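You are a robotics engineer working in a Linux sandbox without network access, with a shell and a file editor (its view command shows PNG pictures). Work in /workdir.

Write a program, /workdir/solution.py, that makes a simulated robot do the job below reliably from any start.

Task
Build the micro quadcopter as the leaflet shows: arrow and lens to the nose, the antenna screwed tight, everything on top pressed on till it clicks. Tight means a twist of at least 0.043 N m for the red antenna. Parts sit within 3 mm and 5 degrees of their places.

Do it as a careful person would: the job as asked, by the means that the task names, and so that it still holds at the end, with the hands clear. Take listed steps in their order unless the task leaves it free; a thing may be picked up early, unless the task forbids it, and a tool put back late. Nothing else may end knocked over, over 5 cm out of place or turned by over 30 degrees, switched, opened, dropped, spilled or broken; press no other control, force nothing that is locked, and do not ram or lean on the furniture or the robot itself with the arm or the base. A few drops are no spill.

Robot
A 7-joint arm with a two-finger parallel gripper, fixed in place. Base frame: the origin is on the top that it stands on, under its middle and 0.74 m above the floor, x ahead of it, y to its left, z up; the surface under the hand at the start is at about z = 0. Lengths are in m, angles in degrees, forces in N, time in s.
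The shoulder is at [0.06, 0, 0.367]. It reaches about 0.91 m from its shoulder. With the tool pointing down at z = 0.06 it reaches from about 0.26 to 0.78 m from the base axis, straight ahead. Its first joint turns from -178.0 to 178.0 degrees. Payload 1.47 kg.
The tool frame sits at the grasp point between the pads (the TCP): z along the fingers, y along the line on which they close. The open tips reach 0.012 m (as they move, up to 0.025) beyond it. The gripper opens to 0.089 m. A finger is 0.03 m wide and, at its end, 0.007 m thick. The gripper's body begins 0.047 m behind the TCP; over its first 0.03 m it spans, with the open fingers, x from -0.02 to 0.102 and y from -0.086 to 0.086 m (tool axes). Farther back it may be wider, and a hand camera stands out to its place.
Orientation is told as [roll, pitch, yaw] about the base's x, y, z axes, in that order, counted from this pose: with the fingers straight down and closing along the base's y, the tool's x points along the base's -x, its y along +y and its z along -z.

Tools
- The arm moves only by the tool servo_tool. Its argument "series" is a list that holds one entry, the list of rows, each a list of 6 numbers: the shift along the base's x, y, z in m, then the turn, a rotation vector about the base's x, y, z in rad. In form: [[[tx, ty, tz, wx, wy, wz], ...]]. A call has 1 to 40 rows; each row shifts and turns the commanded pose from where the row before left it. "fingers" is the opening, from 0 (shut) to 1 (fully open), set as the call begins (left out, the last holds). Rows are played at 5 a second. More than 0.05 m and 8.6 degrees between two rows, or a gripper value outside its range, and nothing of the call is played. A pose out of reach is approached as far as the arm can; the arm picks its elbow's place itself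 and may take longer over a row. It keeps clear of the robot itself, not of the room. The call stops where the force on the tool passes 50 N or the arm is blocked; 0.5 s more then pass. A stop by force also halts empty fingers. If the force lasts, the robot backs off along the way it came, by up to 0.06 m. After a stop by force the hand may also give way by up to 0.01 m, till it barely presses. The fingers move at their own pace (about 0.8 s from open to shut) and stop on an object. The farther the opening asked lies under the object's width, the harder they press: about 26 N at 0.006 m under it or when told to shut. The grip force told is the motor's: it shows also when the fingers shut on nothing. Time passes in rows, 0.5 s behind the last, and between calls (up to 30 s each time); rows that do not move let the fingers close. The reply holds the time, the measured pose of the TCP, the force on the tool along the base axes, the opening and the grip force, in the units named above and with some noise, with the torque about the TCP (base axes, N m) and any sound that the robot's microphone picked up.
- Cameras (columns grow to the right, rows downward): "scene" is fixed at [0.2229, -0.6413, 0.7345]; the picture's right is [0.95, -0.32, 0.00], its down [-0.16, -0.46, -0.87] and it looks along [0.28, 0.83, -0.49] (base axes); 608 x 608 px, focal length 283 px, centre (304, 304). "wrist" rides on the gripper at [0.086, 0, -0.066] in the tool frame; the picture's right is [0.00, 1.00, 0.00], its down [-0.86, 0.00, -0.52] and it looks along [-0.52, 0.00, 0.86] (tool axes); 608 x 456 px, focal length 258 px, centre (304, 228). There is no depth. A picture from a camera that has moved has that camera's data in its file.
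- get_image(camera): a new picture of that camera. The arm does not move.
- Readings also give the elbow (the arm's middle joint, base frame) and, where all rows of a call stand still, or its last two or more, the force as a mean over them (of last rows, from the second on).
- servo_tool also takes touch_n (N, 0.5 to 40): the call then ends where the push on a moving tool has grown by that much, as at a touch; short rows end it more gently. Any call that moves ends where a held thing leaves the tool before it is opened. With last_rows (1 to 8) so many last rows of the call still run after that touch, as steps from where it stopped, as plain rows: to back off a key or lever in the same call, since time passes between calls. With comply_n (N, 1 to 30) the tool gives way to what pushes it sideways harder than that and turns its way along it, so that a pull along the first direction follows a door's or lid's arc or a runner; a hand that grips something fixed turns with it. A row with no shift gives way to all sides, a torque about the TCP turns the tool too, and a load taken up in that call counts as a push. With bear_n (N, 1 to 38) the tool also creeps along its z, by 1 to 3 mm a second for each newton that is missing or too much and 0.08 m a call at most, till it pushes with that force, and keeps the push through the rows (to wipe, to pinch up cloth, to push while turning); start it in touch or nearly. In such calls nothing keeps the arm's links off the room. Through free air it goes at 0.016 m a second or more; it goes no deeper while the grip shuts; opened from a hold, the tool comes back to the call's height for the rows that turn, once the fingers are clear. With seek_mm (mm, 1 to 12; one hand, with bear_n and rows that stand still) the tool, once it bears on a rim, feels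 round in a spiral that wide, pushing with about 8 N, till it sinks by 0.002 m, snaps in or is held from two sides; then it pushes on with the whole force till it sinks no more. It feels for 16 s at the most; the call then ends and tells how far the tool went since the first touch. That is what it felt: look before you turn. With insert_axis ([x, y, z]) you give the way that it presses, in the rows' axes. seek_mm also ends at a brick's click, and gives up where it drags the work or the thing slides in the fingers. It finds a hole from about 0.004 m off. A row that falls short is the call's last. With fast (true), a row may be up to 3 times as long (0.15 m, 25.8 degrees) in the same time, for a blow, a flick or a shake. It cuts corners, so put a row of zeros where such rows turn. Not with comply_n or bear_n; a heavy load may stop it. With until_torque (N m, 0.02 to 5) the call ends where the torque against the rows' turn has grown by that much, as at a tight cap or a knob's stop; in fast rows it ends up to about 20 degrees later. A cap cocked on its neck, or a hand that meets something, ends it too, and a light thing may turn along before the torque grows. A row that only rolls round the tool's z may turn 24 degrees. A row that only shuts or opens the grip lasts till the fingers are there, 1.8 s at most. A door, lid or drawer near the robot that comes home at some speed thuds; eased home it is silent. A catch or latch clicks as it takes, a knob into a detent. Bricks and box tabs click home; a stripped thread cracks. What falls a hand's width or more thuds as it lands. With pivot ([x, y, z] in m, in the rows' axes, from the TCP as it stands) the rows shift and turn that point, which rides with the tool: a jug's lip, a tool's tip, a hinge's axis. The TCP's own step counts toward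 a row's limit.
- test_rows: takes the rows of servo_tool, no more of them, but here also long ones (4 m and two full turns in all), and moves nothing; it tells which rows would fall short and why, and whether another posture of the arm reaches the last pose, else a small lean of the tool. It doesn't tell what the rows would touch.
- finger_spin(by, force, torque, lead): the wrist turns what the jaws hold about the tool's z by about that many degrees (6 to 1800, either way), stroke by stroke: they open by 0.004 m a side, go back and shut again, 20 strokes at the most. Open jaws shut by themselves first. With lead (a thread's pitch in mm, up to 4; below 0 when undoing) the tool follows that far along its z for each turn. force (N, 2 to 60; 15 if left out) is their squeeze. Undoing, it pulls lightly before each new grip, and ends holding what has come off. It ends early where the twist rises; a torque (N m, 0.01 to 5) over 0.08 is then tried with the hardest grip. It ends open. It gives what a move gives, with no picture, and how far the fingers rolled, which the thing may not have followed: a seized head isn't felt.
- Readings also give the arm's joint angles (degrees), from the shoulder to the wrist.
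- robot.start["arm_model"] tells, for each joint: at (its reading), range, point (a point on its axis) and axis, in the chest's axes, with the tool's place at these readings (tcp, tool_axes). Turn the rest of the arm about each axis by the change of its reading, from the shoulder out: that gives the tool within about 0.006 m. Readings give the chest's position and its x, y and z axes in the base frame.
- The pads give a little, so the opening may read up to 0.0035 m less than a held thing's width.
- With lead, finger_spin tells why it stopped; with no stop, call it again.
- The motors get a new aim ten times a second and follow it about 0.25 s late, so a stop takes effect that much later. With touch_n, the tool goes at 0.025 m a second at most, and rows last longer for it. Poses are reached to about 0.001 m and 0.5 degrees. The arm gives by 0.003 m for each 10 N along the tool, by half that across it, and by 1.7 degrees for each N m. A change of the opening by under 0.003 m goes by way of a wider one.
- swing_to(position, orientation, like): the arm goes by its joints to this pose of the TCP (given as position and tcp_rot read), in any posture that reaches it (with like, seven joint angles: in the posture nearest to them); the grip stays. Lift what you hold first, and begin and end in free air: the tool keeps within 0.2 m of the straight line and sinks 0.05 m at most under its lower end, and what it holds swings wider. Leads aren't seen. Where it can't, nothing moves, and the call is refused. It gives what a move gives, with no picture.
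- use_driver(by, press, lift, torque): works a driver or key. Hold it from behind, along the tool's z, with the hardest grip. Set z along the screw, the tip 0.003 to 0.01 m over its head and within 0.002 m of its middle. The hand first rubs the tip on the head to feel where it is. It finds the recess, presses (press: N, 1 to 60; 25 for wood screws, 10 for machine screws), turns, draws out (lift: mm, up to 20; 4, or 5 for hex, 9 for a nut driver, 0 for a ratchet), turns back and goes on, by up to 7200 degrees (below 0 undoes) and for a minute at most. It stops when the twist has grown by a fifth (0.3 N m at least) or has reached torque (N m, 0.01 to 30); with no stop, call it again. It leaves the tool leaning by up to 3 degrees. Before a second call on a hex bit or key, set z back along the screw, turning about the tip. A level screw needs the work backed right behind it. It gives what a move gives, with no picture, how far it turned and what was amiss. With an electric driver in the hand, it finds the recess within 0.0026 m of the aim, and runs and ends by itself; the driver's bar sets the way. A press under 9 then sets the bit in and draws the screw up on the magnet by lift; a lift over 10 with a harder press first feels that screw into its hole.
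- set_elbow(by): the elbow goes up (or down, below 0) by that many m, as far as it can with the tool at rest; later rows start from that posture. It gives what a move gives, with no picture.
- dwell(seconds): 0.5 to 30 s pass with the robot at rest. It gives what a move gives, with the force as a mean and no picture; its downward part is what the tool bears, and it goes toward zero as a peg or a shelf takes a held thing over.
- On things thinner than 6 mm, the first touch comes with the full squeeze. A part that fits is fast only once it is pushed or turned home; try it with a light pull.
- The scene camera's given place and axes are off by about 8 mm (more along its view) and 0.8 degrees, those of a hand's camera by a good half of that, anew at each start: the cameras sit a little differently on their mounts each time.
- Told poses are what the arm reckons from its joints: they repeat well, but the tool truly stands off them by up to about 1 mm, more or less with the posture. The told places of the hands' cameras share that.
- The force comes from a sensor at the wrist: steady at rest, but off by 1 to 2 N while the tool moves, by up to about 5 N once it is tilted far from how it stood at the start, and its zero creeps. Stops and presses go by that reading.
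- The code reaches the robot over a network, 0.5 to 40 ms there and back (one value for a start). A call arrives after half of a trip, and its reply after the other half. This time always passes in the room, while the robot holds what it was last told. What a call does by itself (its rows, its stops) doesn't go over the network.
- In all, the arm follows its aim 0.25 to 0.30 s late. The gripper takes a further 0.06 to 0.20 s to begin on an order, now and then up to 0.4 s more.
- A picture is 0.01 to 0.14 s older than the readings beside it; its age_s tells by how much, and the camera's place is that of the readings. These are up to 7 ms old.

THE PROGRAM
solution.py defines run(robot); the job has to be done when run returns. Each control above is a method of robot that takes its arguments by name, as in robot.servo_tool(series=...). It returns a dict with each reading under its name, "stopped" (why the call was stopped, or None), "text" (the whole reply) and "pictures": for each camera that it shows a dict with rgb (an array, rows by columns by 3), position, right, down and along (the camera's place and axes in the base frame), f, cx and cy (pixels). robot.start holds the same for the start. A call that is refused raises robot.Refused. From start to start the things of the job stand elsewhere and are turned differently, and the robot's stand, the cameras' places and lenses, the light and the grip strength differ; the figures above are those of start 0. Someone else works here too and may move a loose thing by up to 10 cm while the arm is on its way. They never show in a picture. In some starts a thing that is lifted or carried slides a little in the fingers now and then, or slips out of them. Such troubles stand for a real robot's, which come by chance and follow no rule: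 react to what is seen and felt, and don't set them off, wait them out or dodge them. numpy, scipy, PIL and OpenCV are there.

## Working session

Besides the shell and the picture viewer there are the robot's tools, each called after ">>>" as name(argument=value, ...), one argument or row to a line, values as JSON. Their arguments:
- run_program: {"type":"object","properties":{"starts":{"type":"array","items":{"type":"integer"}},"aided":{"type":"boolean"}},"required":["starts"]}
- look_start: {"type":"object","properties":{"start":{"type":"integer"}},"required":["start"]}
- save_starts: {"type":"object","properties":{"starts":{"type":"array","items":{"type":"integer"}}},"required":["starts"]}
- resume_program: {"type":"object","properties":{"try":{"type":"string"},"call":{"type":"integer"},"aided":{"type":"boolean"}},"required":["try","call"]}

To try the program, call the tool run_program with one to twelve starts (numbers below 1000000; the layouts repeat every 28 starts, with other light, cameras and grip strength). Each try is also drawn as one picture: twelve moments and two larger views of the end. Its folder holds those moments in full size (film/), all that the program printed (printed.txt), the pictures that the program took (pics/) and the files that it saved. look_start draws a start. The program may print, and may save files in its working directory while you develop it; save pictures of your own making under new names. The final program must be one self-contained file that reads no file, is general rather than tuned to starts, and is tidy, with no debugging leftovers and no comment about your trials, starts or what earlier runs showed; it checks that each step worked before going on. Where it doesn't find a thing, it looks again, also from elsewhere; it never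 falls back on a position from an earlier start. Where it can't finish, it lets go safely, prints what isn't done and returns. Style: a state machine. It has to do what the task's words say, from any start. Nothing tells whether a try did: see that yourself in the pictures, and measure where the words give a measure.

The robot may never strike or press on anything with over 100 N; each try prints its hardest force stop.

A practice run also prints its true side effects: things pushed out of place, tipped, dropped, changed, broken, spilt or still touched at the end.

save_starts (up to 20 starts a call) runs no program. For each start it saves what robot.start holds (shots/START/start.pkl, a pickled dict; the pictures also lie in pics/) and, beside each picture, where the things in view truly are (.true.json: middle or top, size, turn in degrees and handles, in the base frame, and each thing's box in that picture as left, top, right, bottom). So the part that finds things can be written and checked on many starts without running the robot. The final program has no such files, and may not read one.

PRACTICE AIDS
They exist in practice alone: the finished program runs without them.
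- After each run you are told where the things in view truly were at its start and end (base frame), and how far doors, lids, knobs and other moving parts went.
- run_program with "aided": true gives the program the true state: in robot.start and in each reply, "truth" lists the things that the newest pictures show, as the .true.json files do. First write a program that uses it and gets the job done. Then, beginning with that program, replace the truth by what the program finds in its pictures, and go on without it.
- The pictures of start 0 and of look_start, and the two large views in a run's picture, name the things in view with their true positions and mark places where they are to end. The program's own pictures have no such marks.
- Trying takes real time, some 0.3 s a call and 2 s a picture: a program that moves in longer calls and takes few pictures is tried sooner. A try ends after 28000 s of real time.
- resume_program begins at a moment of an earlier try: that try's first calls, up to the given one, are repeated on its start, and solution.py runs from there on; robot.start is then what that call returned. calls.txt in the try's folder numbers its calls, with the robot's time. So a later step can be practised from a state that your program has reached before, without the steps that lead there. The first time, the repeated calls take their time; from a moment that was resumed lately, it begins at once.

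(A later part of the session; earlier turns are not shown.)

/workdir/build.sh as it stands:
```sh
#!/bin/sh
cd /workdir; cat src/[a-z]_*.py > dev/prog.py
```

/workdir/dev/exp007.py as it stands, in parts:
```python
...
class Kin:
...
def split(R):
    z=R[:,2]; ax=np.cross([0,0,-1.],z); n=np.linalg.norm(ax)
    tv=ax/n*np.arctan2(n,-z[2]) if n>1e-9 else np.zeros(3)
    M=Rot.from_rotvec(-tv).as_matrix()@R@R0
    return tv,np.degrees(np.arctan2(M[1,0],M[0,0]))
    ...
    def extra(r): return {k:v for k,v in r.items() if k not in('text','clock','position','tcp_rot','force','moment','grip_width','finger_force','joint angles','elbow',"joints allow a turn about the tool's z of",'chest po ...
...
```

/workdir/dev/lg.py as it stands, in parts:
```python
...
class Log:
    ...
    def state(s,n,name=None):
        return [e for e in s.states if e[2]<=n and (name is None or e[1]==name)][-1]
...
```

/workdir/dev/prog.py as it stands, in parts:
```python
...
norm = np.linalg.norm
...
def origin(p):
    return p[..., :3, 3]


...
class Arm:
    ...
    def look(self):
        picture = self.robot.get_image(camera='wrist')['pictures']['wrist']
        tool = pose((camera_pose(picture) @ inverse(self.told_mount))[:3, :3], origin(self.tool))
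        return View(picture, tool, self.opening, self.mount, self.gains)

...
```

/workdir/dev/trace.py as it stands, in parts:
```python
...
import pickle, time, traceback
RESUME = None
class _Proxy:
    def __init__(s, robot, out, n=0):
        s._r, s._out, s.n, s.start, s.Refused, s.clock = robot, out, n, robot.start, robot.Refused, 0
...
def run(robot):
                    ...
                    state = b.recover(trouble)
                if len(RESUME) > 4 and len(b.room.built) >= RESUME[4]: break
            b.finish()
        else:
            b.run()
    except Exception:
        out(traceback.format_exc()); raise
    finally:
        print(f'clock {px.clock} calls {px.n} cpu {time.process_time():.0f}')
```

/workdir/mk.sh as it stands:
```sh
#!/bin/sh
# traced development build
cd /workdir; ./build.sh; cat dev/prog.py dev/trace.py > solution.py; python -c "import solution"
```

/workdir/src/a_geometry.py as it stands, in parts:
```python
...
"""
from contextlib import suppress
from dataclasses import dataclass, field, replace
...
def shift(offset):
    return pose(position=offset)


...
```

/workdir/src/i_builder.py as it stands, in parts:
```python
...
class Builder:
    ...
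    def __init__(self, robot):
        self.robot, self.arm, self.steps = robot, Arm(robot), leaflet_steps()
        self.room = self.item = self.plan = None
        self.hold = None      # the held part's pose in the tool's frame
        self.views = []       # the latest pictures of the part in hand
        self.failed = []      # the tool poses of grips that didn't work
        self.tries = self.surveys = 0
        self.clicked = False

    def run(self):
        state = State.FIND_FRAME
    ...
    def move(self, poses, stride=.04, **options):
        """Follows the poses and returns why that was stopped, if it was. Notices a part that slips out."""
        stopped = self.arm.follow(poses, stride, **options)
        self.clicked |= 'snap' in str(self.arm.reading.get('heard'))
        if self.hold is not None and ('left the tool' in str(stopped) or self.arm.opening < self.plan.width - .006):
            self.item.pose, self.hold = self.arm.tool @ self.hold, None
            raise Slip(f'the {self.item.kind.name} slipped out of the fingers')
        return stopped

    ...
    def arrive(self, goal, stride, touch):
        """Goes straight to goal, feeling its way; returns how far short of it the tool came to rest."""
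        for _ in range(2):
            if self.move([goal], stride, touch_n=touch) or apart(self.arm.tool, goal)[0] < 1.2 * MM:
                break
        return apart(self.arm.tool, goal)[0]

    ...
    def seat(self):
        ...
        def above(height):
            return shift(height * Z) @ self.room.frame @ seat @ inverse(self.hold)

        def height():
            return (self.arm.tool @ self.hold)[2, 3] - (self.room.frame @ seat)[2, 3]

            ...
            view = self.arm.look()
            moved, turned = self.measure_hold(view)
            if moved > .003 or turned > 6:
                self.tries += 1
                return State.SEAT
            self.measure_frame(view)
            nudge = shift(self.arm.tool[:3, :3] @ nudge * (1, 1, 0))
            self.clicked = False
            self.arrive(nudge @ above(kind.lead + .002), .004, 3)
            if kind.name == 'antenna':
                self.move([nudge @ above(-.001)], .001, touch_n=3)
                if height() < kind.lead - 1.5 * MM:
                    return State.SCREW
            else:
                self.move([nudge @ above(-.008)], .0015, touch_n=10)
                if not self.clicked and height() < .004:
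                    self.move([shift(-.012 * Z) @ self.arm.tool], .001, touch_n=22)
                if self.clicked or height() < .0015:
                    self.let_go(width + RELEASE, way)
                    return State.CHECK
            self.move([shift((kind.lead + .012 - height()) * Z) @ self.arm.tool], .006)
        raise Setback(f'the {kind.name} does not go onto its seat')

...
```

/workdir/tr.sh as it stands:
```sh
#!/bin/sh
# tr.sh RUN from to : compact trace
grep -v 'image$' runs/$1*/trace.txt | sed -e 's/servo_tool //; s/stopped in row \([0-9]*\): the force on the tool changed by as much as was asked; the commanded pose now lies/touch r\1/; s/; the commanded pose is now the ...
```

```bash
cd /workdir && cat > dev/resume.py <<'EOF'
# python dev/resume.py RUNGLOB:N[:until] ... [+extra.py]  -> solution.py that resumes whichever snapshot matches the start pose
import sys,base64,os; os.system('/workdir/build.sh'); sys.path.insert(0,'/workdir/dev')
from lg import *
R=[]; extra=''
for a in sys.argv[1:]:
    if a[0]=='+': extra=open(a[1:]).read(); continue
    name,n,*until=a.split(':'); L=Log(name); e=L.state(int(n))
    R.append((e[1],e[2],e[3],L.start,*map(int,until))); print('resume',L.dir,'call',e[2],e[1])
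s=open('/workdir/dev/prog.py').read()+open('/workdir/dev/trace.py').read()
s+=f'''
import base64
_ALL = pickle.loads(base64.b64decode({base64.b64encode(pickle.dumps(R))!r}))
_run = run
def run(robot):
    global RESUME
    if 'position' not in robot.start: robot.start = robot.dwell(seconds=.5)
    RESUME = min(_ALL, key=lambda r: norm(origin(r[2]['tool']) - robot.start['position']))
    _run(robot)
'''+extra
open('/workdir/solution.py','w').write(s)
EOF
cat > dev/exp013.py <<'EOF'

_run2 = run
def run(robot):
    w = robot.start.get('grip_width', 0)
    if not (abs(w - .0326) < .002 or abs(w - .058) < .002): return _run2(robot)
    z0 = robot.start['position'][2]
    def step(dz, n=1, **k):
        r = robot.servo_tool(series=[[[0, 0, dz / n, 0, 0, 0]] * n + [[0] * 6] * 3], **k)
        print(f"{dz*1e3:+.1f}", round((r['position'][2] - z0) * 1e3, 1), r['force'], r['grip_width'], r.get('heard'), (r['stopped'] or '')[:30]); return r
    if abs(w - .0326) < .002:
        for _ in range(4): step(.001)
        robot.get_image(camera='wrist')
        step(-.004, 3)
        for _ in range(8):
            r = step(-.002)
            if r['force'][2] > 34: break
        step(.008, 4)
        for _ in range(10):
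            r = step(.0015)
        robot.get_image(camera='wrist')
    else:
        for _ in range(12):
            r = step(-.001)
            if r['force'][2] > 9: break
        for _ in range(14):
            r = step(.001)
        robot.get_image(camera='wrist')
        for _ in range(8):
            r = step(-.002)
            if r['force'][2] > 9: break
        print(r['text'])
EOF
python dev/resume.py 011_start0:266 +dev/exp013.py
```

```text
resume /workdir/runs/011_start0 call 266 check
```

>>> resume_program(
  try="011_start0",
  call=75,
)

```text
start 0: the program ran to its end; ended at 147 s after 26 calls; force stops 0; side effects: mq controller is still touched; picture: runs/013_start0/film.png
truly, at the start (base frame, m): green flight controller middle [0.553, 0.336, 0.025], turned 11.0 degrees; blue camera middle [0.252, 0.205, 0.028], turned -8.0 degrees; yellow cover middle [0.614, 0.215, 0.031], turned -27.0 degrees; slim purple battery middle [0.611, 0.116, 0.01], turned 100.0 degrees; red antenna middle [0.21, 0.232, 0.048], turned -66.0 degrees; white duct middle [0.187, 0.154, 0.029], turned 162.0 degrees; white duct middle [0.115, 0.376, 0.029], turned -124.0 degrees; white duct middle [0.427, 0.156, 0.029], turned -147.0 degrees; white duct middle [0.478, 0.384, 0.029], turned 168.0 degrees; orange propeller middle [0.272, 0.107, 0.007], turned -138.0 degrees; orange propeller middle [0.717, 0.339, 0.007], turned -179.0 degrees; green propeller middle [0.348, 0.107, 0.007], turned -30.0 degrees; green propeller middle [0.633, 0.389, 0.025], turned 159.0 degrees; grey wire reel middle [-0.015, 0.649, 0.377], turned 180.0 degrees; quadcopter leaflet middle [0.403, 0.542, 0.133], turned -2.0 degrees; carbon frame middle [0.375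, 0.28, 0.042], turned 0.0 degrees
truly, at the end (base frame, m): green flight controller middle [0.374, 0.28, 0.052], turned 0.0 degrees; blue camera middle [0.252, 0.206, 0.028], turned -8.0 degrees; yellow cover middle [0.614, 0.215, 0.031], turned -27.0 degrees; slim purple battery middle [0.611, 0.116, 0.01], turned 100.0 degrees; red antenna middle [0.21, 0.232, 0.048], turned -66.0 degrees; white duct middle [0.187, 0.154, 0.029], turned 162.0 degrees; white duct middle [0.115, 0.376, 0.029], turned -124.0 degrees; white duct middle [0.427, 0.156, 0.029], turned -147.0 degrees; white duct middle [0.478, 0.384, 0.029], turned 168.0 degrees; orange propeller middle [0.272, 0.107, 0.007], turned -138.0 degrees; green propeller middle [0.348, 0.107, 0.007], turned -30.0 degrees; carbon frame middle [0.375, 0.28, 0.042], turned 0.0 degrees; blue jig board middle [0.375, 0.28, 0.017], turned 0.0 degrees; quadcopter leaflet middle [0.403, 0.542, 0.133], turned -2.0 degrees
+1.0 1.0 [-0.3, 0.1, -0.2] 0.0326 None 
+1.0 1.9 [-0.2, 0.0, 0.0] 0.0326 None 
+1.0 2.7 [-0.2, 0.0, 0.0] 0.0326 None 
+1.0 3.7 [0.2, 0.0, -0.2] 0.0326 None 
-4.0 0.2 [-0.1, -0.1, -0.1] 0.0326 None 
-2.0 -0.1 [-1.1, -1.0, 3.8] 0.0326 None 
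-2.0 -0.2 [-1.7, -3.1, 8.5] 0.0326 None 
-2.0 -0.2 [-4.1, -2.9, 14.1] 0.0326 None 
-2.0 -0.2 [-5.5, -4.2, 18.7] 0.0326 None 
-2.0 -0.3 [-6.8, -5.6, 23.4] 0.0326 None 
-2.0 -0.3 [-6.6, -7.1, 27.8] 0.0326 None 
-2.0 -1.5 [-7.4, -7.6, 30.4] 0.0326 None 
-2.0 -1.7 [-8.6, -8.6, 34.9] 0.0326 None 
+8.0 -1.6 [-3.1, -3.6, 16.0] 0.0326 None 
+1.5 -1.6 [-1.7, -2.2, 11.0] 0.0326 None 
+1.5 -1.5 [-1.2, -1.3, 8.0] 0.0326 None 
+1.5 -1.5 [0.1, -0.4, 3.5] 0.0326 None 
+1.5 -1.5 [1.8, 0.6, 2.5] 0.0326 None 
+1.5 -0.6 [0.2, -0.4, -0.2] 0.0326 None 
+1.5 0.6 [-0.2, 0.0, 0.1] 0.0326 None 
+1.5 2.6 [0.1, -0.1, -0.2] 0.0326 None 
+1.5 3.3 [0.2, -0.2, -0.1] 0.0326 None 
+1.5 5.2 [-0.1, -0.3, 0.3] 0.0326 None 
+1.5 6.1 [0.2, -0.1, 0.1] 0.0326 None
```

>>> resume_program(
  try="011_start0",
  call=204,
)

```text
start 0: the program ran to its end; ended at 862 s after 415 calls; force stops 0; side effects: none; picture: runs/014_start0/film.png
truly, at the start (base frame, m): green flight controller middle [0.553, 0.336, 0.025], turned 11.0 degrees; blue camera middle [0.252, 0.205, 0.028], turned -8.0 degrees; yellow cover middle [0.614, 0.215, 0.031], turned -27.0 degrees; slim purple battery middle [0.611, 0.116, 0.01], turned 100.0 degrees; red antenna middle [0.21, 0.232, 0.048], turned -66.0 degrees; white duct middle [0.187, 0.154, 0.029], turned 162.0 degrees; white duct middle [0.115, 0.376, 0.029], turned -124.0 degrees; white duct middle [0.427, 0.156, 0.029], turned -147.0 degrees; white duct middle [0.478, 0.384, 0.029], turned 168.0 degrees; orange propeller middle [0.272, 0.107, 0.007], turned -138.0 degrees; orange propeller middle [0.717, 0.339, 0.007], turned -179.0 degrees; green propeller middle [0.348, 0.107, 0.007], turned -30.0 degrees; green propeller middle [0.633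, 0.389, 0.025], turned 159.0 degrees; grey wire reel middle [-0.015, 0.649, 0.377], turned 180.0 degrees; quadcopter leaflet middle [0.403, 0.542, 0.133], turned -2.0 degrees; carbon frame middle [0.375, 0.28, 0.042], turned 0.0 degrees
truly, at the end (base frame, m): green flight controller middle [0.244, 0.415, 0.029], turned -95.0 degrees; blue camera middle [0.194, 0.42, 0.031], turned -94.0 degrees; yellow cover middle [0.245, 0.416, 0.035], turned -95.0 degrees; slim purple battery middle [0.361, 0.428, 0.023], turned 90.0 degrees; red antenna middle [0.211, 0.231, 0.048], turned -66.0 degrees; white duct middle [0.188, 0.153, 0.029], turned 162.0 degrees; white duct middle [0.555, 0.26, 0.029], turned -175.0 degrees; white duct middle [0.428, 0.155, 0.029], turned -147.0 degrees; white duct middle [0.329, 0.326, 0.045], turned 120.0 degrees; orange propeller middle [0.272, 0.107, 0.007], turned -138.0 degrees; green propeller middle [0.348, 0.107, 0.007], turned -30.0 degrees; blue jig board middle [0.376, 0.279, 0.017], turned 0.0 degrees; quadcopter leaflet middle [0.406, 0.556, 0.133], turned -5.0 degrees; carbon frame middle [0.245, 0.415, 0.027], turned -95.0 degrees
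INSPECT: the duct is not where it was seen
CHECK: the duct is not fast on its seat
INSPECT: the duct is not where it was seen
INSPECT: the duct is not where it was seen
SEAT: the duct does not go onto its seat
SEAT: the duct does not go onto its seat
SEAT: the duct does not go onto its seat
SEAT: the duct does not go onto its seat
SEAT: the duct does not go onto its seat
SEAT: the duct does not go onto its seat
Not done: duct, duct, duct, orange propeller, green propeller, green propeller, orange propeller.
clock 861.8 calls 681 cpu 40
```

```bash
cd /workdir; ls runs | tail -3
```

```text
012_start0
013_start0
014_start0
```

```bash
cd /workdir; sed -n '200,208p' runs/011_start0/calls.txt; head -3 runs/014_start0/calls.txt; ./tr.sh 014_start0 0 285 230 | head -30
```

```text
200 291.3 s test_rows
201 296.6 s servo_tool
202 296.7 s get_image
203 298.0 s servo_tool
204 298.8 s servo_tool
205 301.1 s servo_tool
206 302.1 s servo_tool
207 303.7 s servo_tool
208 303.7 s get_image
1 1.1 s servo_tool
2 4.1 s swing_to
3 4.1 s get_image
== check #266 t=0 tries=0 built=5 duct (325.3,237.8,37.4) tilt 0.2 yaw 0.1 score 0.69
  on_seat True clicked=True score 0.35 off (0.1,0.0,-1.4) tilt 0.3 yaw 0.0
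== choose #267 t=0 tries=0 built=6 
== inspect #267 t=0 tries=0 built=6 duct (309.6,279.3,61.4) tilt 116.0 yaw 67.8 score 0.54
  #269 t=302.0 8 {fingers: 1.0} p=[0.3006,0.2811,0.1355] rot=[0.1,-0.1,-149.8] F=[-0.3,-0.4,-0.1] w=0.0887 g=0.0
  #272 t=306.5 19 {fingers: 1.0} p=[0.2978,0.2792,0.1354] rot=[0.1,-0.2,-29.7] F=[0.0,-0.5,0.3] w=0.0887 g=0.1
  !! inspect: the duct is not where it was seen
== choose #273 t=306.5 tries=1 built=6 duct (309.6,279.3,61.4) tilt 116.0 yaw 67.8 score 0.54
== inspect #273 t=306.5 tries=1 built=6 duct (477.9,383.6,18.0) tilt 0.0 yaw 47.5 score 0.73
  #275 t=313.1 20 {fingers: 1.0} p=[0.478,0.3854,0.108] rot=[0.2,-0.1,-149.8] F=[-0.7,-0.1,0.2] w=0.0887 g=0.1
  #278 t=317.4 18 {fingers: 1.0} p=[0.4568,0.3658,0.1029] rot=[19.8,4.2,-59.1] F=[-0.4,0.4,0.2] w=0.0887 g=0.1
  #281 t=324.8 30 {fingers: 1.0} p=[0.4594,0.3655,0.1029] rot=[-19.8,0.6,134.8] F=[-0.5,0.3,-0.3] w=0.0887 g=0.1
== grip #282 t=324.8 tries=1 built=6 duct (478.7,382.9,18.0) tilt 0.0 yaw 47.9 score 0.63
  grip_for 0.4s direct=True w=58.0 open=74.0 lean=10 slant=10 heading=5 at=[-2.3  0.  29. ]
  #283 t=327.3 1 {fingers: 0.832} p=[0.4594,0.3654,0.1028] rot=[-19.8,0.6,134.8] F=[-0.4,0.4,-0.3] w=0.0741 g=0.1
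  #285 t=332.0 20 p=[0.4778,0.382,0.087] rot=[-0.1,10.0,-132.2] F=[-0.8,0.0,0.0] w=0.0741 g=0.0
  confirm True (478.7,382.9,18.0) tilt 0.0 yaw 47.7
```

View /workdir/runs/014_start0/film.png

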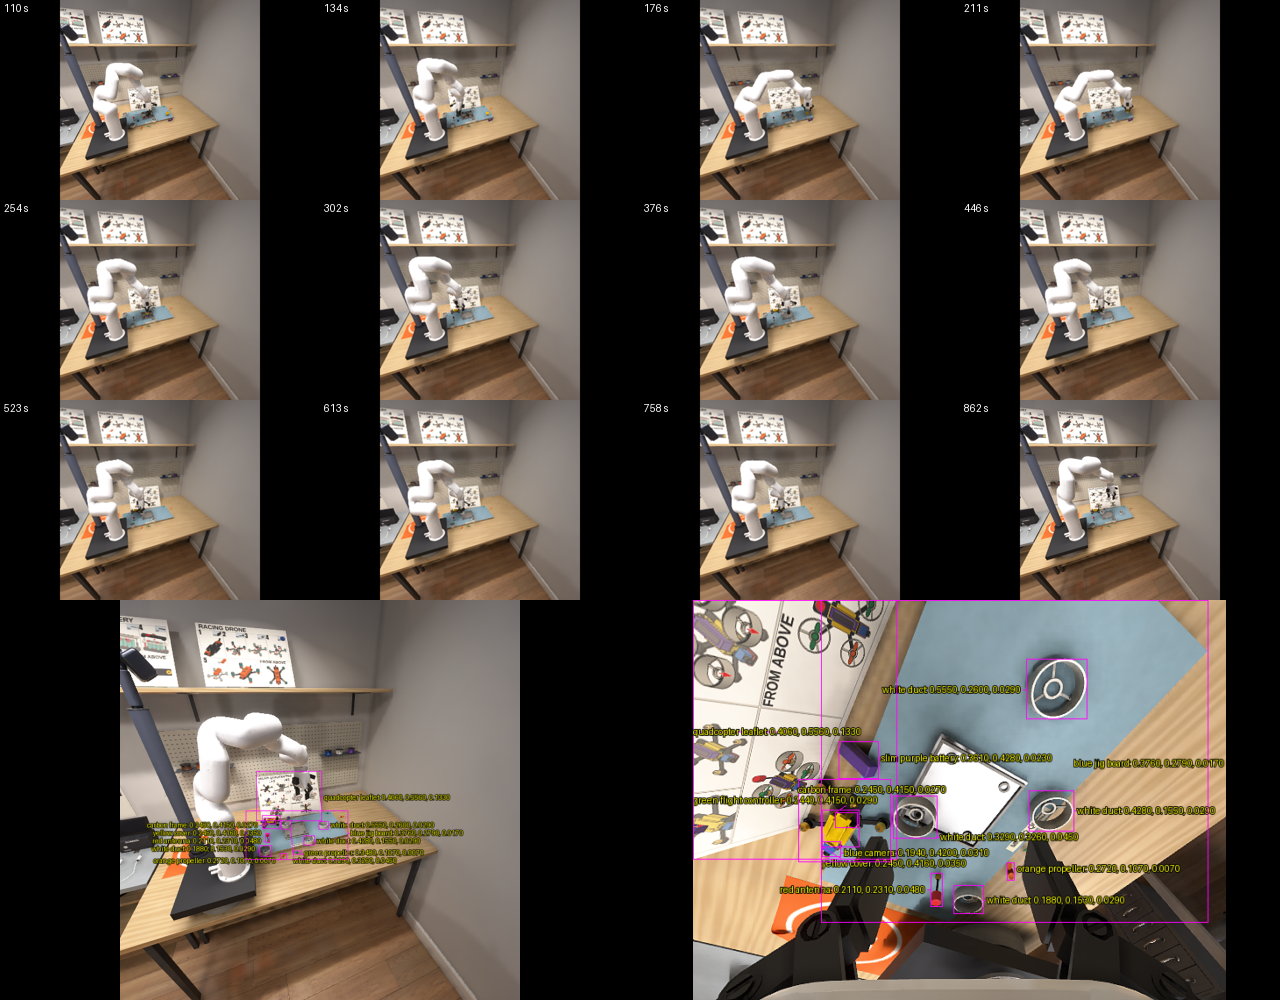

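```bash
cd /workdir && cat > dev/ed.py <<'EOF'
def sub(f,a,b):
    f='/workdir/src/'+f if '/' not in f else f
    s=open(f).read(); assert s.count(a)==1,(f,a,s.count(a)); open(f,'w').write(s.replace(a,b))
def between(f,a,b,new):
    f='/workdir/src/'+f
    s=open(f).read(); i=s.index(a); j=s.index(b,i+1) if b else len(s); open(f,'w').write(s[:i]+new+s[j:])
EOF
python - <<'EOF'
import sys; sys.path.insert(0,'/workdir/dev')
from ed import *
sub('i_builder.py','''        self.clicked |= 'snap' in str(self.arm.reading.get('heard'))
''','''        self.sounds += re.findall('snap|pop', str(self.arm.reading.get('heard')))
''')
sub('i_builder.py','''        self.clicked = False

    def run''','''        self.sounds = []      # of catches taking hold and letting go
        self.clicked = False

    def run''')
sub('i_builder.py','''            self.clicked = False
            self.arrive(nudge''','''            self.arrive(nudge''')
sub('i_builder.py','''                self.move([nudge @ above(-.008)], .0015, touch_n=10)
                if not self.clicked and height() < .004:
                    self.move([shift(-.012 * Z) @ self.arm.tool], .001, touch_n=22)
''','''                self.sounds = []
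                self.move([nudge @ above(-.008)], .0015, touch_n=10)
                if not self.sounds and height() < .004:
                    self.move([shift(-.012 * Z) @ self.arm.tool], .001, touch_n=22)
                self.clicked = self.sounds[-1:] == ['snap']
                if self.sounds[-1:] == ['pop']:
                    self.sounds = []
                    self.move([above(.0055)], .002)
                    self.arm.look()
                    self.move([above(-.008)], .0015, touch_n=10)
                    self.clicked = self.sounds[-1:] != ['pop']
''')
sub('a_geometry.py','from contextlib','import re\nfrom contextlib')
sub('/workdir/dev/trace.py','RESUME = None\n','RESUME = None\nMOST_TRIES = 7\n')
sub('/workdir/dev/trace.py',"cpu {time.process_time():.0f}')","cpu {time.process_time():.0f} rss {__import__(\"resource\").getrusage(0).ru_maxrss//1024}')")
EOF
./mk.sh
```

```text
(no output)
```

>>> run_program(
  starts=[6,8,16,1,10,13,21,27],
)

```text
start 6: the program ran to its end; ended at 723 s after 443 calls; force stops 0; side effects: none; picture: runs/015_start6/film.png
truly, at the start (base frame, m): green flight controller middle [0.62, 0.108, 0.007], turned -58.0 degrees; blue camera middle [0.607, 0.177, 0.028], turned 46.0 degrees; yellow cover middle [0.756, 0.108, 0.013], turned -141.0 degrees; slim purple battery middle [0.518, 0.141, 0.028], turned -135.0 degrees; red antenna middle [0.397, 0.167, 0.048], turned -134.0 degrees; white duct middle [0.235, 0.205, 0.029], turned 0.0 degrees; white duct middle [0.593, 0.367, 0.029], turned 155.0 degrees; white duct middle [0.345, 0.086, 0.011], turned -43.0 degrees; white duct middle [0.314, 0.347, 0.029], turned 28.0 degrees; orange propeller middle [0.428, 0.083, 0.007], turned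 132.0 degrees; orange propeller middle [0.826, 0.296, 0.007], turned 90.0 degrees; green propeller middle [0.687, 0.191, 0.025], turned 159.0 degrees; green propeller middle [0.462, 0.368, 0.025], turned -166.0 degrees; carbon frame middle [0.475, 0.28, 0.042], turned 0.0 degrees; blue jig board middle [0.475, 0.28, 0.017], turned 0.0 degrees; quadcopter leaflet middle [0.49, 0.538, 0.133], turned -1.0 degrees
truly, at the end (base frame, m): blue camera middle [0.475, 0.228, 0.047], turned -1.0 degrees; yellow cover middle [0.475, 0.28, 0.05], turned 0.0 degrees; slim purple battery middle [0.475, 0.28, 0.066], turned 0.0 degrees; red antenna middle [0.475, 0.327, 0.072], turned -119.0 degrees; white duct middle [0.425, 0.322, 0.048], turned 119.0 degrees; white duct middle [0.525, 0.238, 0.048], turned 120.0 degrees; white duct middle [0.525, 0.322, 0.048], turned 120.0 degrees; white duct middle [0.425, 0.238, 0.048], turned -1.0 degrees; orange propeller middle [0.525, 0.322, 0.058], turned 180.0 degrees; orange propeller middle [0.425, 0.238, 0.058], turned -1.0 degrees; green propeller middle [0.425, 0.322, 0.058], turned 180.0 degrees; green propeller middle [0.525, 0.238, 0.058], turned 180.0 degrees; carbon frame middle [0.475, 0.28, 0.042], turned 0.0 degrees; blue jig board middle [0.475, 0.28, 0.017], turned 0.0 degrees; quadcopter leaflet middle [0.49, 0.538, 0.133], turned -1.0 degrees
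GRIP: the duct has been moved
INSPECT: the duct is not where it was seen
GRIP: the orange propeller is not in the fingers as it should be
GRIP: the fingers missed the green propeller
The quadcopter is built.
clock 722.7 calls 443 cpu 58 rss 299

start 8: the program ran to its end; ended at 992 s after 631 calls; force stops 0; side effects: none; picture: runs/015_start8/film.png
truly, at the start (base frame, m): green flight controller middle [0.508, 0.032, 0.025], turned -156.0 degrees; blue camera middle [0.396, -0.238, 0.01], turned -154.0 degrees; yellow cover middle [0.6, -0.127, 0.031], turned -131.0 degrees; slim purple battery middle [0.439, -0.223, 0.028], turned -138.0 degrees; red antenna middle [0.306, 0.074, 0.048], turned -15.0 degrees; white duct middle [0.24, 0.049, 0.029], turned -45.0 degrees; white duct middle [0.298, -0.062, 0.029], turned -104.0 degrees; white duct middle [0.368, 0.155, 0.029], turned -71.0 degrees; white duct middle [0.41, 0.045, 0.029], turned 89.0 degrees; orange propeller middle [0.702, -0.132, 0.025], turned 168.0 degrees; orange propeller middle [0.578, -0.294, 0.025], turned 145.0 degrees; green propeller middle [0.35, -0.145, 0.025], turned 45.0 degrees; green propeller middle [0.741, -0.238, 0.007], turned -160.0 degrees; carbon frame middle [0.463, -0.067, 0.042], turned -45.0 degrees; blue jig board middle [0.463, -0.067, 0.017], turned -45.0 degrees
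truly, at the end (base frame, m): blue camera middle [0.427, -0.104, 0.047], turned -45.0 degrees; yellow cover middle [0.464, -0.067, 0.05], turned -45.0 degrees; slim purple battery middle [0.464, -0.067, 0.066], turned -45.0 degrees; red antenna middle [0.497, -0.034, 0.072], turned -29.0 degrees; white duct middle [0.458, -0.002, 0.048], turned 72.0 degrees; white duct middle [0.529, -0.073, 0.048], turned 75.0 degrees; white duct middle [0.469, -0.132, 0.048], turned -165.0 degrees; white duct middle [0.399, -0.062, 0.048], turned 77.0 degrees; orange propeller middle [0.529, -0.073, 0.058], turned 134.0 degrees; orange propeller middle [0.399, -0.062, 0.058], turned 135.0 degrees; green propeller middle [0.458, -0.002, 0.058], turned -45.0 degrees; green propeller middle [0.469, -0.132, 0.058], turned 135.0 degrees; carbon frame middle [0.464, -0.067, 0.042], turned -45.0 degrees; blue jig board middle [0.463, -0.067, 0.017], turned -45.0 degrees; quadcopter leaflet middle [0.588, 0.199, 0.133], turned -44.0 degrees
GRIP: the fingers missed the flight controller
GRIP: the fingers missed the flight controller
GRIP: the fingers missed the flight controller
GRIP: the fingers missed the flight controller
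GRIP: no clear way
GRIP: the fingers missed the orange propeller
The quadcopter is built.
clock 991.7 calls 631 cpu 60 rss 300

start 16: the program ran to its end; ended at 682 s after 386 calls; force stops 0; side effects: none; picture: runs/015_start16/film.png
truly, at the start (base frame, m): green flight controller middle [0.523, 0.287, 0.025], turned -136.0 degrees; blue camera middle [0.777, 0.264, 0.01], turned 137.0 degrees; yellow cover middle [0.595, 0.24, 0.031], turned 53.0 degrees; slim purple battery middle [0.459, 0.162, 0.028], turned 135.0 degrees; red antenna middle [0.113, 0.338, 0.03], turned 79.0 degrees; white duct middle [0.185, 0.205, 0.029], turned 0.0 degrees; white duct middle [0.284, 0.155, 0.029], turned -75.0 degrees; white duct middle [0.185, 0.305, 0.029], turned 0.0 degrees; white duct middle [0.237, 0.383, 0.029], turned -171.0 degrees; orange propeller middle [0.314, 0.255, 0.025], turned 144.0 degrees; orange propeller middle [0.634, 0.092, 0.007], turned -43.0 degrees; green propeller middle [0.768, 0.352, 0.007], turned 35.0 degrees; green propeller middle [0.688, 0.158, 0.025], turned 157.0 degrees
truly, at the end (base frame, m): blue camera middle [0.425, 0.229, 0.047], turned -2.0 degrees; yellow cover middle [0.425, 0.28, 0.05], turned 180.0 degrees; slim purple battery middle [0.425, 0.28, 0.066], turned -180.0 degrees; red antenna middle [0.425, 0.327, 0.072], turned 49.0 degrees; white duct middle [0.475, 0.238, 0.048], turned -4.0 degrees; white duct middle [0.475, 0.322, 0.048], turned -119.0 degrees; white duct middle [0.375, 0.322, 0.048], turned -120.0 degrees; white duct middle [0.375, 0.238, 0.048], turned -1.0 degrees; orange propeller middle [0.475, 0.322, 0.058], turned 180.0 degrees; orange propeller middle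 [0.375, 0.238, 0.058], turned 0.0 degrees; green propeller middle [0.375, 0.322, 0.058], turned 0.0 degrees; green propeller middle [0.475, 0.238, 0.058], turned -180.0 degrees; carbon frame middle [0.425, 0.28, 0.042], turned 0.0 degrees; blue jig board middle [0.425, 0.28, 0.017], turned 0.0 degrees; quadcopter leaflet middle [0.361, 0.555, 0.133], turned 3.0 degrees
GRIP: the fingers missed the flight controller
GRIP: the fingers missed the flight controller
The quadcopter is built.
clock 682.2 calls 386 cpu 43 rss 298

start 1: the program ran to its end; ended at 675 s after 378 calls; force stops 0; side effects: none; picture: runs/015_start1/film.png
truly, at the start (base frame, m): green flight controller middle [0.632, 0.305, 0.025], turned 153.0 degrees; blue camera middle [0.378, 0.188, 0.028], turned 94.0 degrees; yellow cover middle [0.758, 0.302, 0.013], turned -72.0 degrees; slim purple battery middle [0.616, 0.229, 0.028], turned 62.0 degrees; red antenna middle [0.531, 0.313, 0.048], turned -50.0 degrees; white duct middle [0.241, 0.124, 0.023], turned 10.0 degrees; white duct middle [0.303, 0.225, 0.029], turned -29.0 degrees; white duct middle [0.148, 0.345, 0.029], turned -93.0 degrees; white duct middle [0.285, 0.305, 0.029], turned 0.0 degrees; orange propeller middle [0.539, 0.378, 0.025], turned 42.0 degrees; orange propeller middle [0.479, 0.379, 0.025], turned -23.0 degrees; green propeller middle [0.635, 0.123, 0.007], turned -144.0 degrees; green propeller middle [0.46, 0.133, 0.02], turned -91.0 degrees; carbon frame middle [0.425, 0.28, 0.042], turned 0.0 degrees; blue jig board middle [0.425, 0.28, 0.017], turned 0.0 degrees
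truly, at the end (base frame, m): blue camera middle [0.425, 0.229, 0.047], turned -1.0 degrees; yellow cover middle [0.426, 0.28, 0.05], turned 0.0 degrees; slim purple battery middle [0.426, 0.28, 0.066], turned -180.0 degrees; red antenna middle [0.426, 0.327, 0.072], turned -32.0 degrees; white duct middle [0.476, 0.322, 0.048], turned -1.0 degrees; white duct middle [0.375, 0.238, 0.048], turned 120.0 degrees; white duct middle [0.475, 0.238, 0.048], turned 0.0 degrees; white duct middle [0.376, 0.322, 0.048], turned 119.0 degrees; orange propeller middle [0.476, 0.322, 0.058], turned 0.0 degrees; orange propeller middle [0.375, 0.238, 0.058], turned 0.0 degrees; green propeller middle [0.475, 0.238, 0.058], turned -180.0 degrees; green propeller middle [0.376, 0.322, 0.058], turned 180.0 degrees; carbon frame middle [0.426, 0.28, 0.042], turned 0.0 degrees; blue jig board middle [0.425, 0.28, 0.017], turned 0.0 degrees; quadcopter leaflet middle [0.437, 0.565, 0.133], turned 1.0 degrees
INSPECT: the duct is not where it was seen
The quadcopter is built.
clock 675.2 calls 378 cpu 56 rss 299

start 10: the program ran to its end; ended at 767 s after 450 calls; force stops 0; side effects: none; picture: runs/015_start10/film.png
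truly, at the start (base frame, m): green flight controller middle [0.505, 0.131, 0.017], turned 127.0 degrees; blue camera middle [0.692, 0.219, 0.028], turned 27.0 degrees; yellow cover middle [0.679, 0.361, 0.031], turned 52.0 degrees; slim purple battery middle [0.791, 0.156, 0.009], turned 171.0 degrees; red antenna middle [0.169, 0.357, 0.03], turned 179.0 degrees; white duct middle [0.32, 0.344, 0.029], turned -121.0 degrees; white duct middle [0.59, 0.381, 0.029], turned -27.0 degrees; white duct middle [0.235, 0.305, 0.029], turned 0.0 degrees; white duct middle [0.335, 0.121, 0.022], turned 134.0 degrees; orange propeller middle [0.582, 0.115, 0.006], turned 98.0 degrees; orange propeller middle [0.565, 0.261, 0.025], turned 76.0 degrees; green propeller middle [0.8, 0.252, 0.007], turned -7.0 degrees; green propeller middle [0.708, 0.088, 0.007], turned 129.0 degrees; carbon frame middle [0.475, 0.28, 0.042], turned 0.0 degrees; blue jig board middle [0.475, 0.28, 0.017], turned 0.0 degrees; quadcopter leaflet middle [0.49, 0.553, 0.133], turned -2.0 degrees
truly, at the end (base frame, m): blue camera middle [0.475, 0.229, 0.047], turned -1.0 degrees; yellow cover middle [0.475, 0.28, 0.05], turned 180.0 degrees; slim purple battery middle [0.475, 0.28, 0.066], turned 0.0 degrees; red antenna middle [0.475, 0.327, 0.072], turned 159.0 degrees; white duct middle [0.425, 0.322, 0.048], turned 0.0 degrees; white duct middle [0.525, 0.322, 0.048], turned 120.0 degrees; white duct middle [0.425, 0.238, 0.048], turned 120.0 degrees; white duct middle [0.525, 0.238, 0.048], turned 120.0 degrees; orange propeller middle [0.525, 0.322, 0.058], turned 179.0 degrees; orange propeller middle [0.425, 0.238, 0.058], turned 180.0 degrees; green propeller middle [0.525, 0.238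, 0.058], turned 0.0 degrees; green propeller middle [0.425, 0.322, 0.058], turned 180.0 degrees; carbon frame middle [0.475, 0.28, 0.042], turned 0.0 degrees; blue jig board middle [0.475, 0.28, 0.017], turned 0.0 degrees; quadcopter leaflet middle [0.49, 0.553, 0.133], turned -2.0 degrees
GRIP: the duct has been moved
The quadcopter is built.
clock 767.5 calls 450 cpu 46 rss 302

start 13: the program ran to its end; ended at 711 s after 400 calls; force stops 0; side effects: none; picture: runs/015_start13/film.png
truly, at the start (base frame, m): green flight controller middle [0.608, 0.041, 0.007], turned -69.0 degrees; blue camera middle [0.441, 0.059, 0.01], turned -114.0 degrees; yellow cover middle [0.72, 0.168, 0.031], turned -136.0 degrees; slim purple battery middle [0.501, 0.077, 0.021], turned -38.0 degrees; red antenna middle [0.253, 0.101, 0.048], turned 109.0 degrees; white duct middle [0.297, 0.331, 0.029], turned 175.0 degrees; white duct middle [0.287, 0.155, 0.029], turned -3.0 degrees; white duct middle [0.292, 0.238, 0.029], turned 173.0 degrees; white duct middle [0.312, 0.039, 0.011], turned -170.0 degrees; orange propeller middle [0.79, 0.278, 0.007], turned -131.0 degrees; orange propeller middle [0.725, 0.355, 0.025], turned -97.0 degrees; green propeller middle [0.618, 0.117, 0.025], turned -17.0 degrees; green propeller middle [0.606, 0.313, 0.025], turned -81.0 degrees; carbon frame middle [0.475, 0.23, 0.042], turned 0.0 degrees; blue jig board middle [0.475, 0.23, 0.017], turned 0.0 degrees
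truly, at the end (base frame, m): blue camera middle [0.475, 0.179, 0.047], turned 0.0 degrees; yellow cover middle [0.475, 0.231, 0.05], turned 0.0 degrees; slim purple battery middle [0.475, 0.231, 0.066], turned 1.0 degrees; red antenna middle [0.475, 0.277, 0.072], turned -74.0 degrees; white duct middle [0.525, 0.188, 0.048], turned 120.0 degrees; white duct middle [0.425, 0.188, 0.048], turned 0.0 degrees; white duct middle [0.425, 0.272, 0.048], turned 120.0 degrees; white duct middle [0.525, 0.272, 0.048], turned 0.0 degrees; orange propeller middle [0.425, 0.188, 0.058], turned 180.0 degrees; orange propeller middle [0.525, 0.272, 0.058], turned -180.0 degrees; green propeller middle [0.425, 0.272, 0.058], turned 0.0 degrees; green propeller middle [0.525, 0.188, 0.058], turned -180.0 degrees; carbon frame middle [0.475, 0.23, 0.042], turned 0.0 degrees; blue jig board middle [0.475, 0.23, 0.017], turned 0.0 degrees; quadcopter leaflet middle [0.402, 0.503, 0.133], turned 3.0 degrees
GRIP: the duct has been moved
INSPECT: the duct is not where it was seen
The quadcopter is built.
clock 711.1 calls 400 cpu 61 rss 299

start 21: the program ran to its end; ended at 654 s after 811 calls; force stops 0; side effects: none; picture: runs/015_start21/film.png
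truly, at the start (base frame, m): green flight controller middle [0.585, 0.216, 0.025], turned 88.0 degrees; blue camera middle [0.828, 0.128, 0.01], turned 105.0 degrees; yellow cover middle [0.628, 0.105, 0.013], turned 166.0 degrees; slim purple battery middle [0.519, 0.377, 0.028], turned 70.0 degrees; red antenna middle [0.315, 0.387, 0.048], turned 129.0 degrees; white duct middle [0.521, 0.129, 0.024], turned 176.0 degrees; white duct middle [0.299, 0.102, 0.011], turned 171.0 degrees; white duct middle [0.175, 0.375, 0.025], turned 144.0 degrees; white duct middle [0.335, 0.305, 0.029], turned 0.0 degrees; orange propeller middle [0.786, 0.35, 0.007], turned 104.0 degrees; orange propeller middle [0.739, 0.415, 0.025], turned -105.0 degrees; green propeller middle [0.706, 0.226, 0.025], turned 58.0 degrees; green propeller middle [0.461, 0.173, 0.025], turned -81.0 degrees; carbon frame middle [0.475, 0.28, 0.042], turned 0.0 degrees; blue jig board middle [0.475, 0.28, 0.017], turned 0.0 degrees
truly, at the end (base frame, m): blue camera middle [0.475, 0.229, 0.047], turned 0.0 degrees; yellow cover middle [0.475, 0.28, 0.05], turned -180.0 degrees; slim purple battery middle [0.475, 0.28, 0.066], turned 180.0 degrees; red antenna middle [0.475, 0.327, 0.072], turned -48.0 degrees; white duct middle [0.525, 0.322, 0.048], turned 0.0 degrees; white duct middle [0.525, 0.238, 0.048], turned 120.0 degrees; white duct middle [0.425, 0.322, 0.048], turned -120.0 degrees; white duct middle [0.425, 0.238, 0.048], turned 0.0 degrees; orange propeller middle [0.786, 0.35, 0.007], turned 104.0 degrees; orange propeller middle [0.739, 0.415, 0.025], turned -105.0 degrees; green propeller middle [0.706, 0.226, 0.025], turned 58.0 degrees; green propeller middle [0.461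, 0.173, 0.025], turned -81.0 degrees; carbon frame middle [0.475, 0.28, 0.042], turned 0.0 degrees; quadcopter leaflet middle [0.458, 0.542, 0.133], turned 0.0 degrees; blue jig board middle [0.475, 0.28, 0.017], turned 0.0 degrees
INSPECT: no clear way
INSPECT: no clear way
INSPECT: no clear way
INSPECT: no clear way
INSPECT: no clear way
INSPECT: no clear way
INSPECT: no clear way
INSPECT: no clear way
Not done: orange propeller, green propeller, green propeller, orange propeller.
clock 653.9 calls 811 cpu 82 rss 297

start 27: the program ran to its end; ended at 872 s after 501 calls; force stops 1, the hardest at 50 N; side effects: none; picture: runs/015_start27/film.png
truly, at the start (base frame, m): green flight controller middle [0.361, 0.392, 0.025], turned 143.0 degrees; blue camera middle [0.709, 0.207, 0.01], turned 59.0 degrees; yellow cover middle [0.58, 0.137, 0.027], turned 14.0 degrees; slim purple battery middle [0.544, 0.234, 0.028], turned -22.0 degrees; red antenna middle [0.182, 0.202, 0.048], turned -61.0 degrees; white duct middle [0.23, 0.085, 0.011], turned 140.0 degrees; white duct middle [0.508, 0.11, 0.011], turned -85.0 degrees; white duct middle [0.075, 0.364, 0.025], turned -58.0 degrees; white duct middle [0.486, 0.347, 0.029], turned 109.0 degrees; orange propeller middle [0.229, 0.274, 0.025], turned 2.0 degrees; orange propeller middle [0.471, 0.107, 0.006], turned 74.0 degrees; green propeller middle [0.415, 0.188, 0.025], turned 133.0 degrees; green propeller middle [0.683, 0.264, 0.007], turned -63.0 degrees; carbon frame middle [0.375, 0.28, 0.042], turned 0.0 degrees; blue jig board middle [0.375, 0.28, 0.017], turned 0.0 degrees; quadcopter leaflet middle [0.367, 0.55, 0.133], turned -4.0 degrees
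truly, at the end (base frame, m): blue camera middle [0.375, 0.228, 0.048], turned 0.0 degrees; yellow cover middle [0.375, 0.28, 0.05], turned -180.0 degrees; slim purple battery middle [0.375, 0.28, 0.066], turned 1.0 degrees; red antenna middle [0.375, 0.327, 0.072], turned -68.0 degrees; white duct middle [0.425, 0.322, 0.048], turned 116.0 degrees; white duct middle [0.325, 0.322, 0.048], turned 121.0 degrees; white duct middle [0.325, 0.238, 0.048], turned -120.0 degrees; white duct middle [0.425, 0.238, 0.048], turned -120.0 degrees; orange propeller middle [0.325, 0.238, 0.058], turned 0.0 degrees; orange propeller middle [0.425, 0.322, 0.058], turned 0.0 degrees; green propeller middle [0.325, 0.322, 0.058], turned 180.0 degrees; green propeller middle [0.425, 0.238, 0.058], turned 1.0 degrees; carbon frame middle [0.375, 0.28, 0.042], turned 0.0 degrees; blue jig board middle [0.375, 0.28, 0.017], turned 0.0 degrees; quadcopter leaflet middle [0.367, 0.55, 0.133], turned -4.0 degrees
INSPECT: the duct is not where it was seen
SET_DOWN: the antenna slipped out of the fingers
GRIP: the duct has been moved
INSPECT: the duct is not where it was seen
INSPECT: the duct is not where it was seen
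INSPECT: the duct is not where it was seen
GRIP: the fingers missed the green propeller
The quadcopter is built.
clock 871.8 calls 501 cpu 81 rss 299
```

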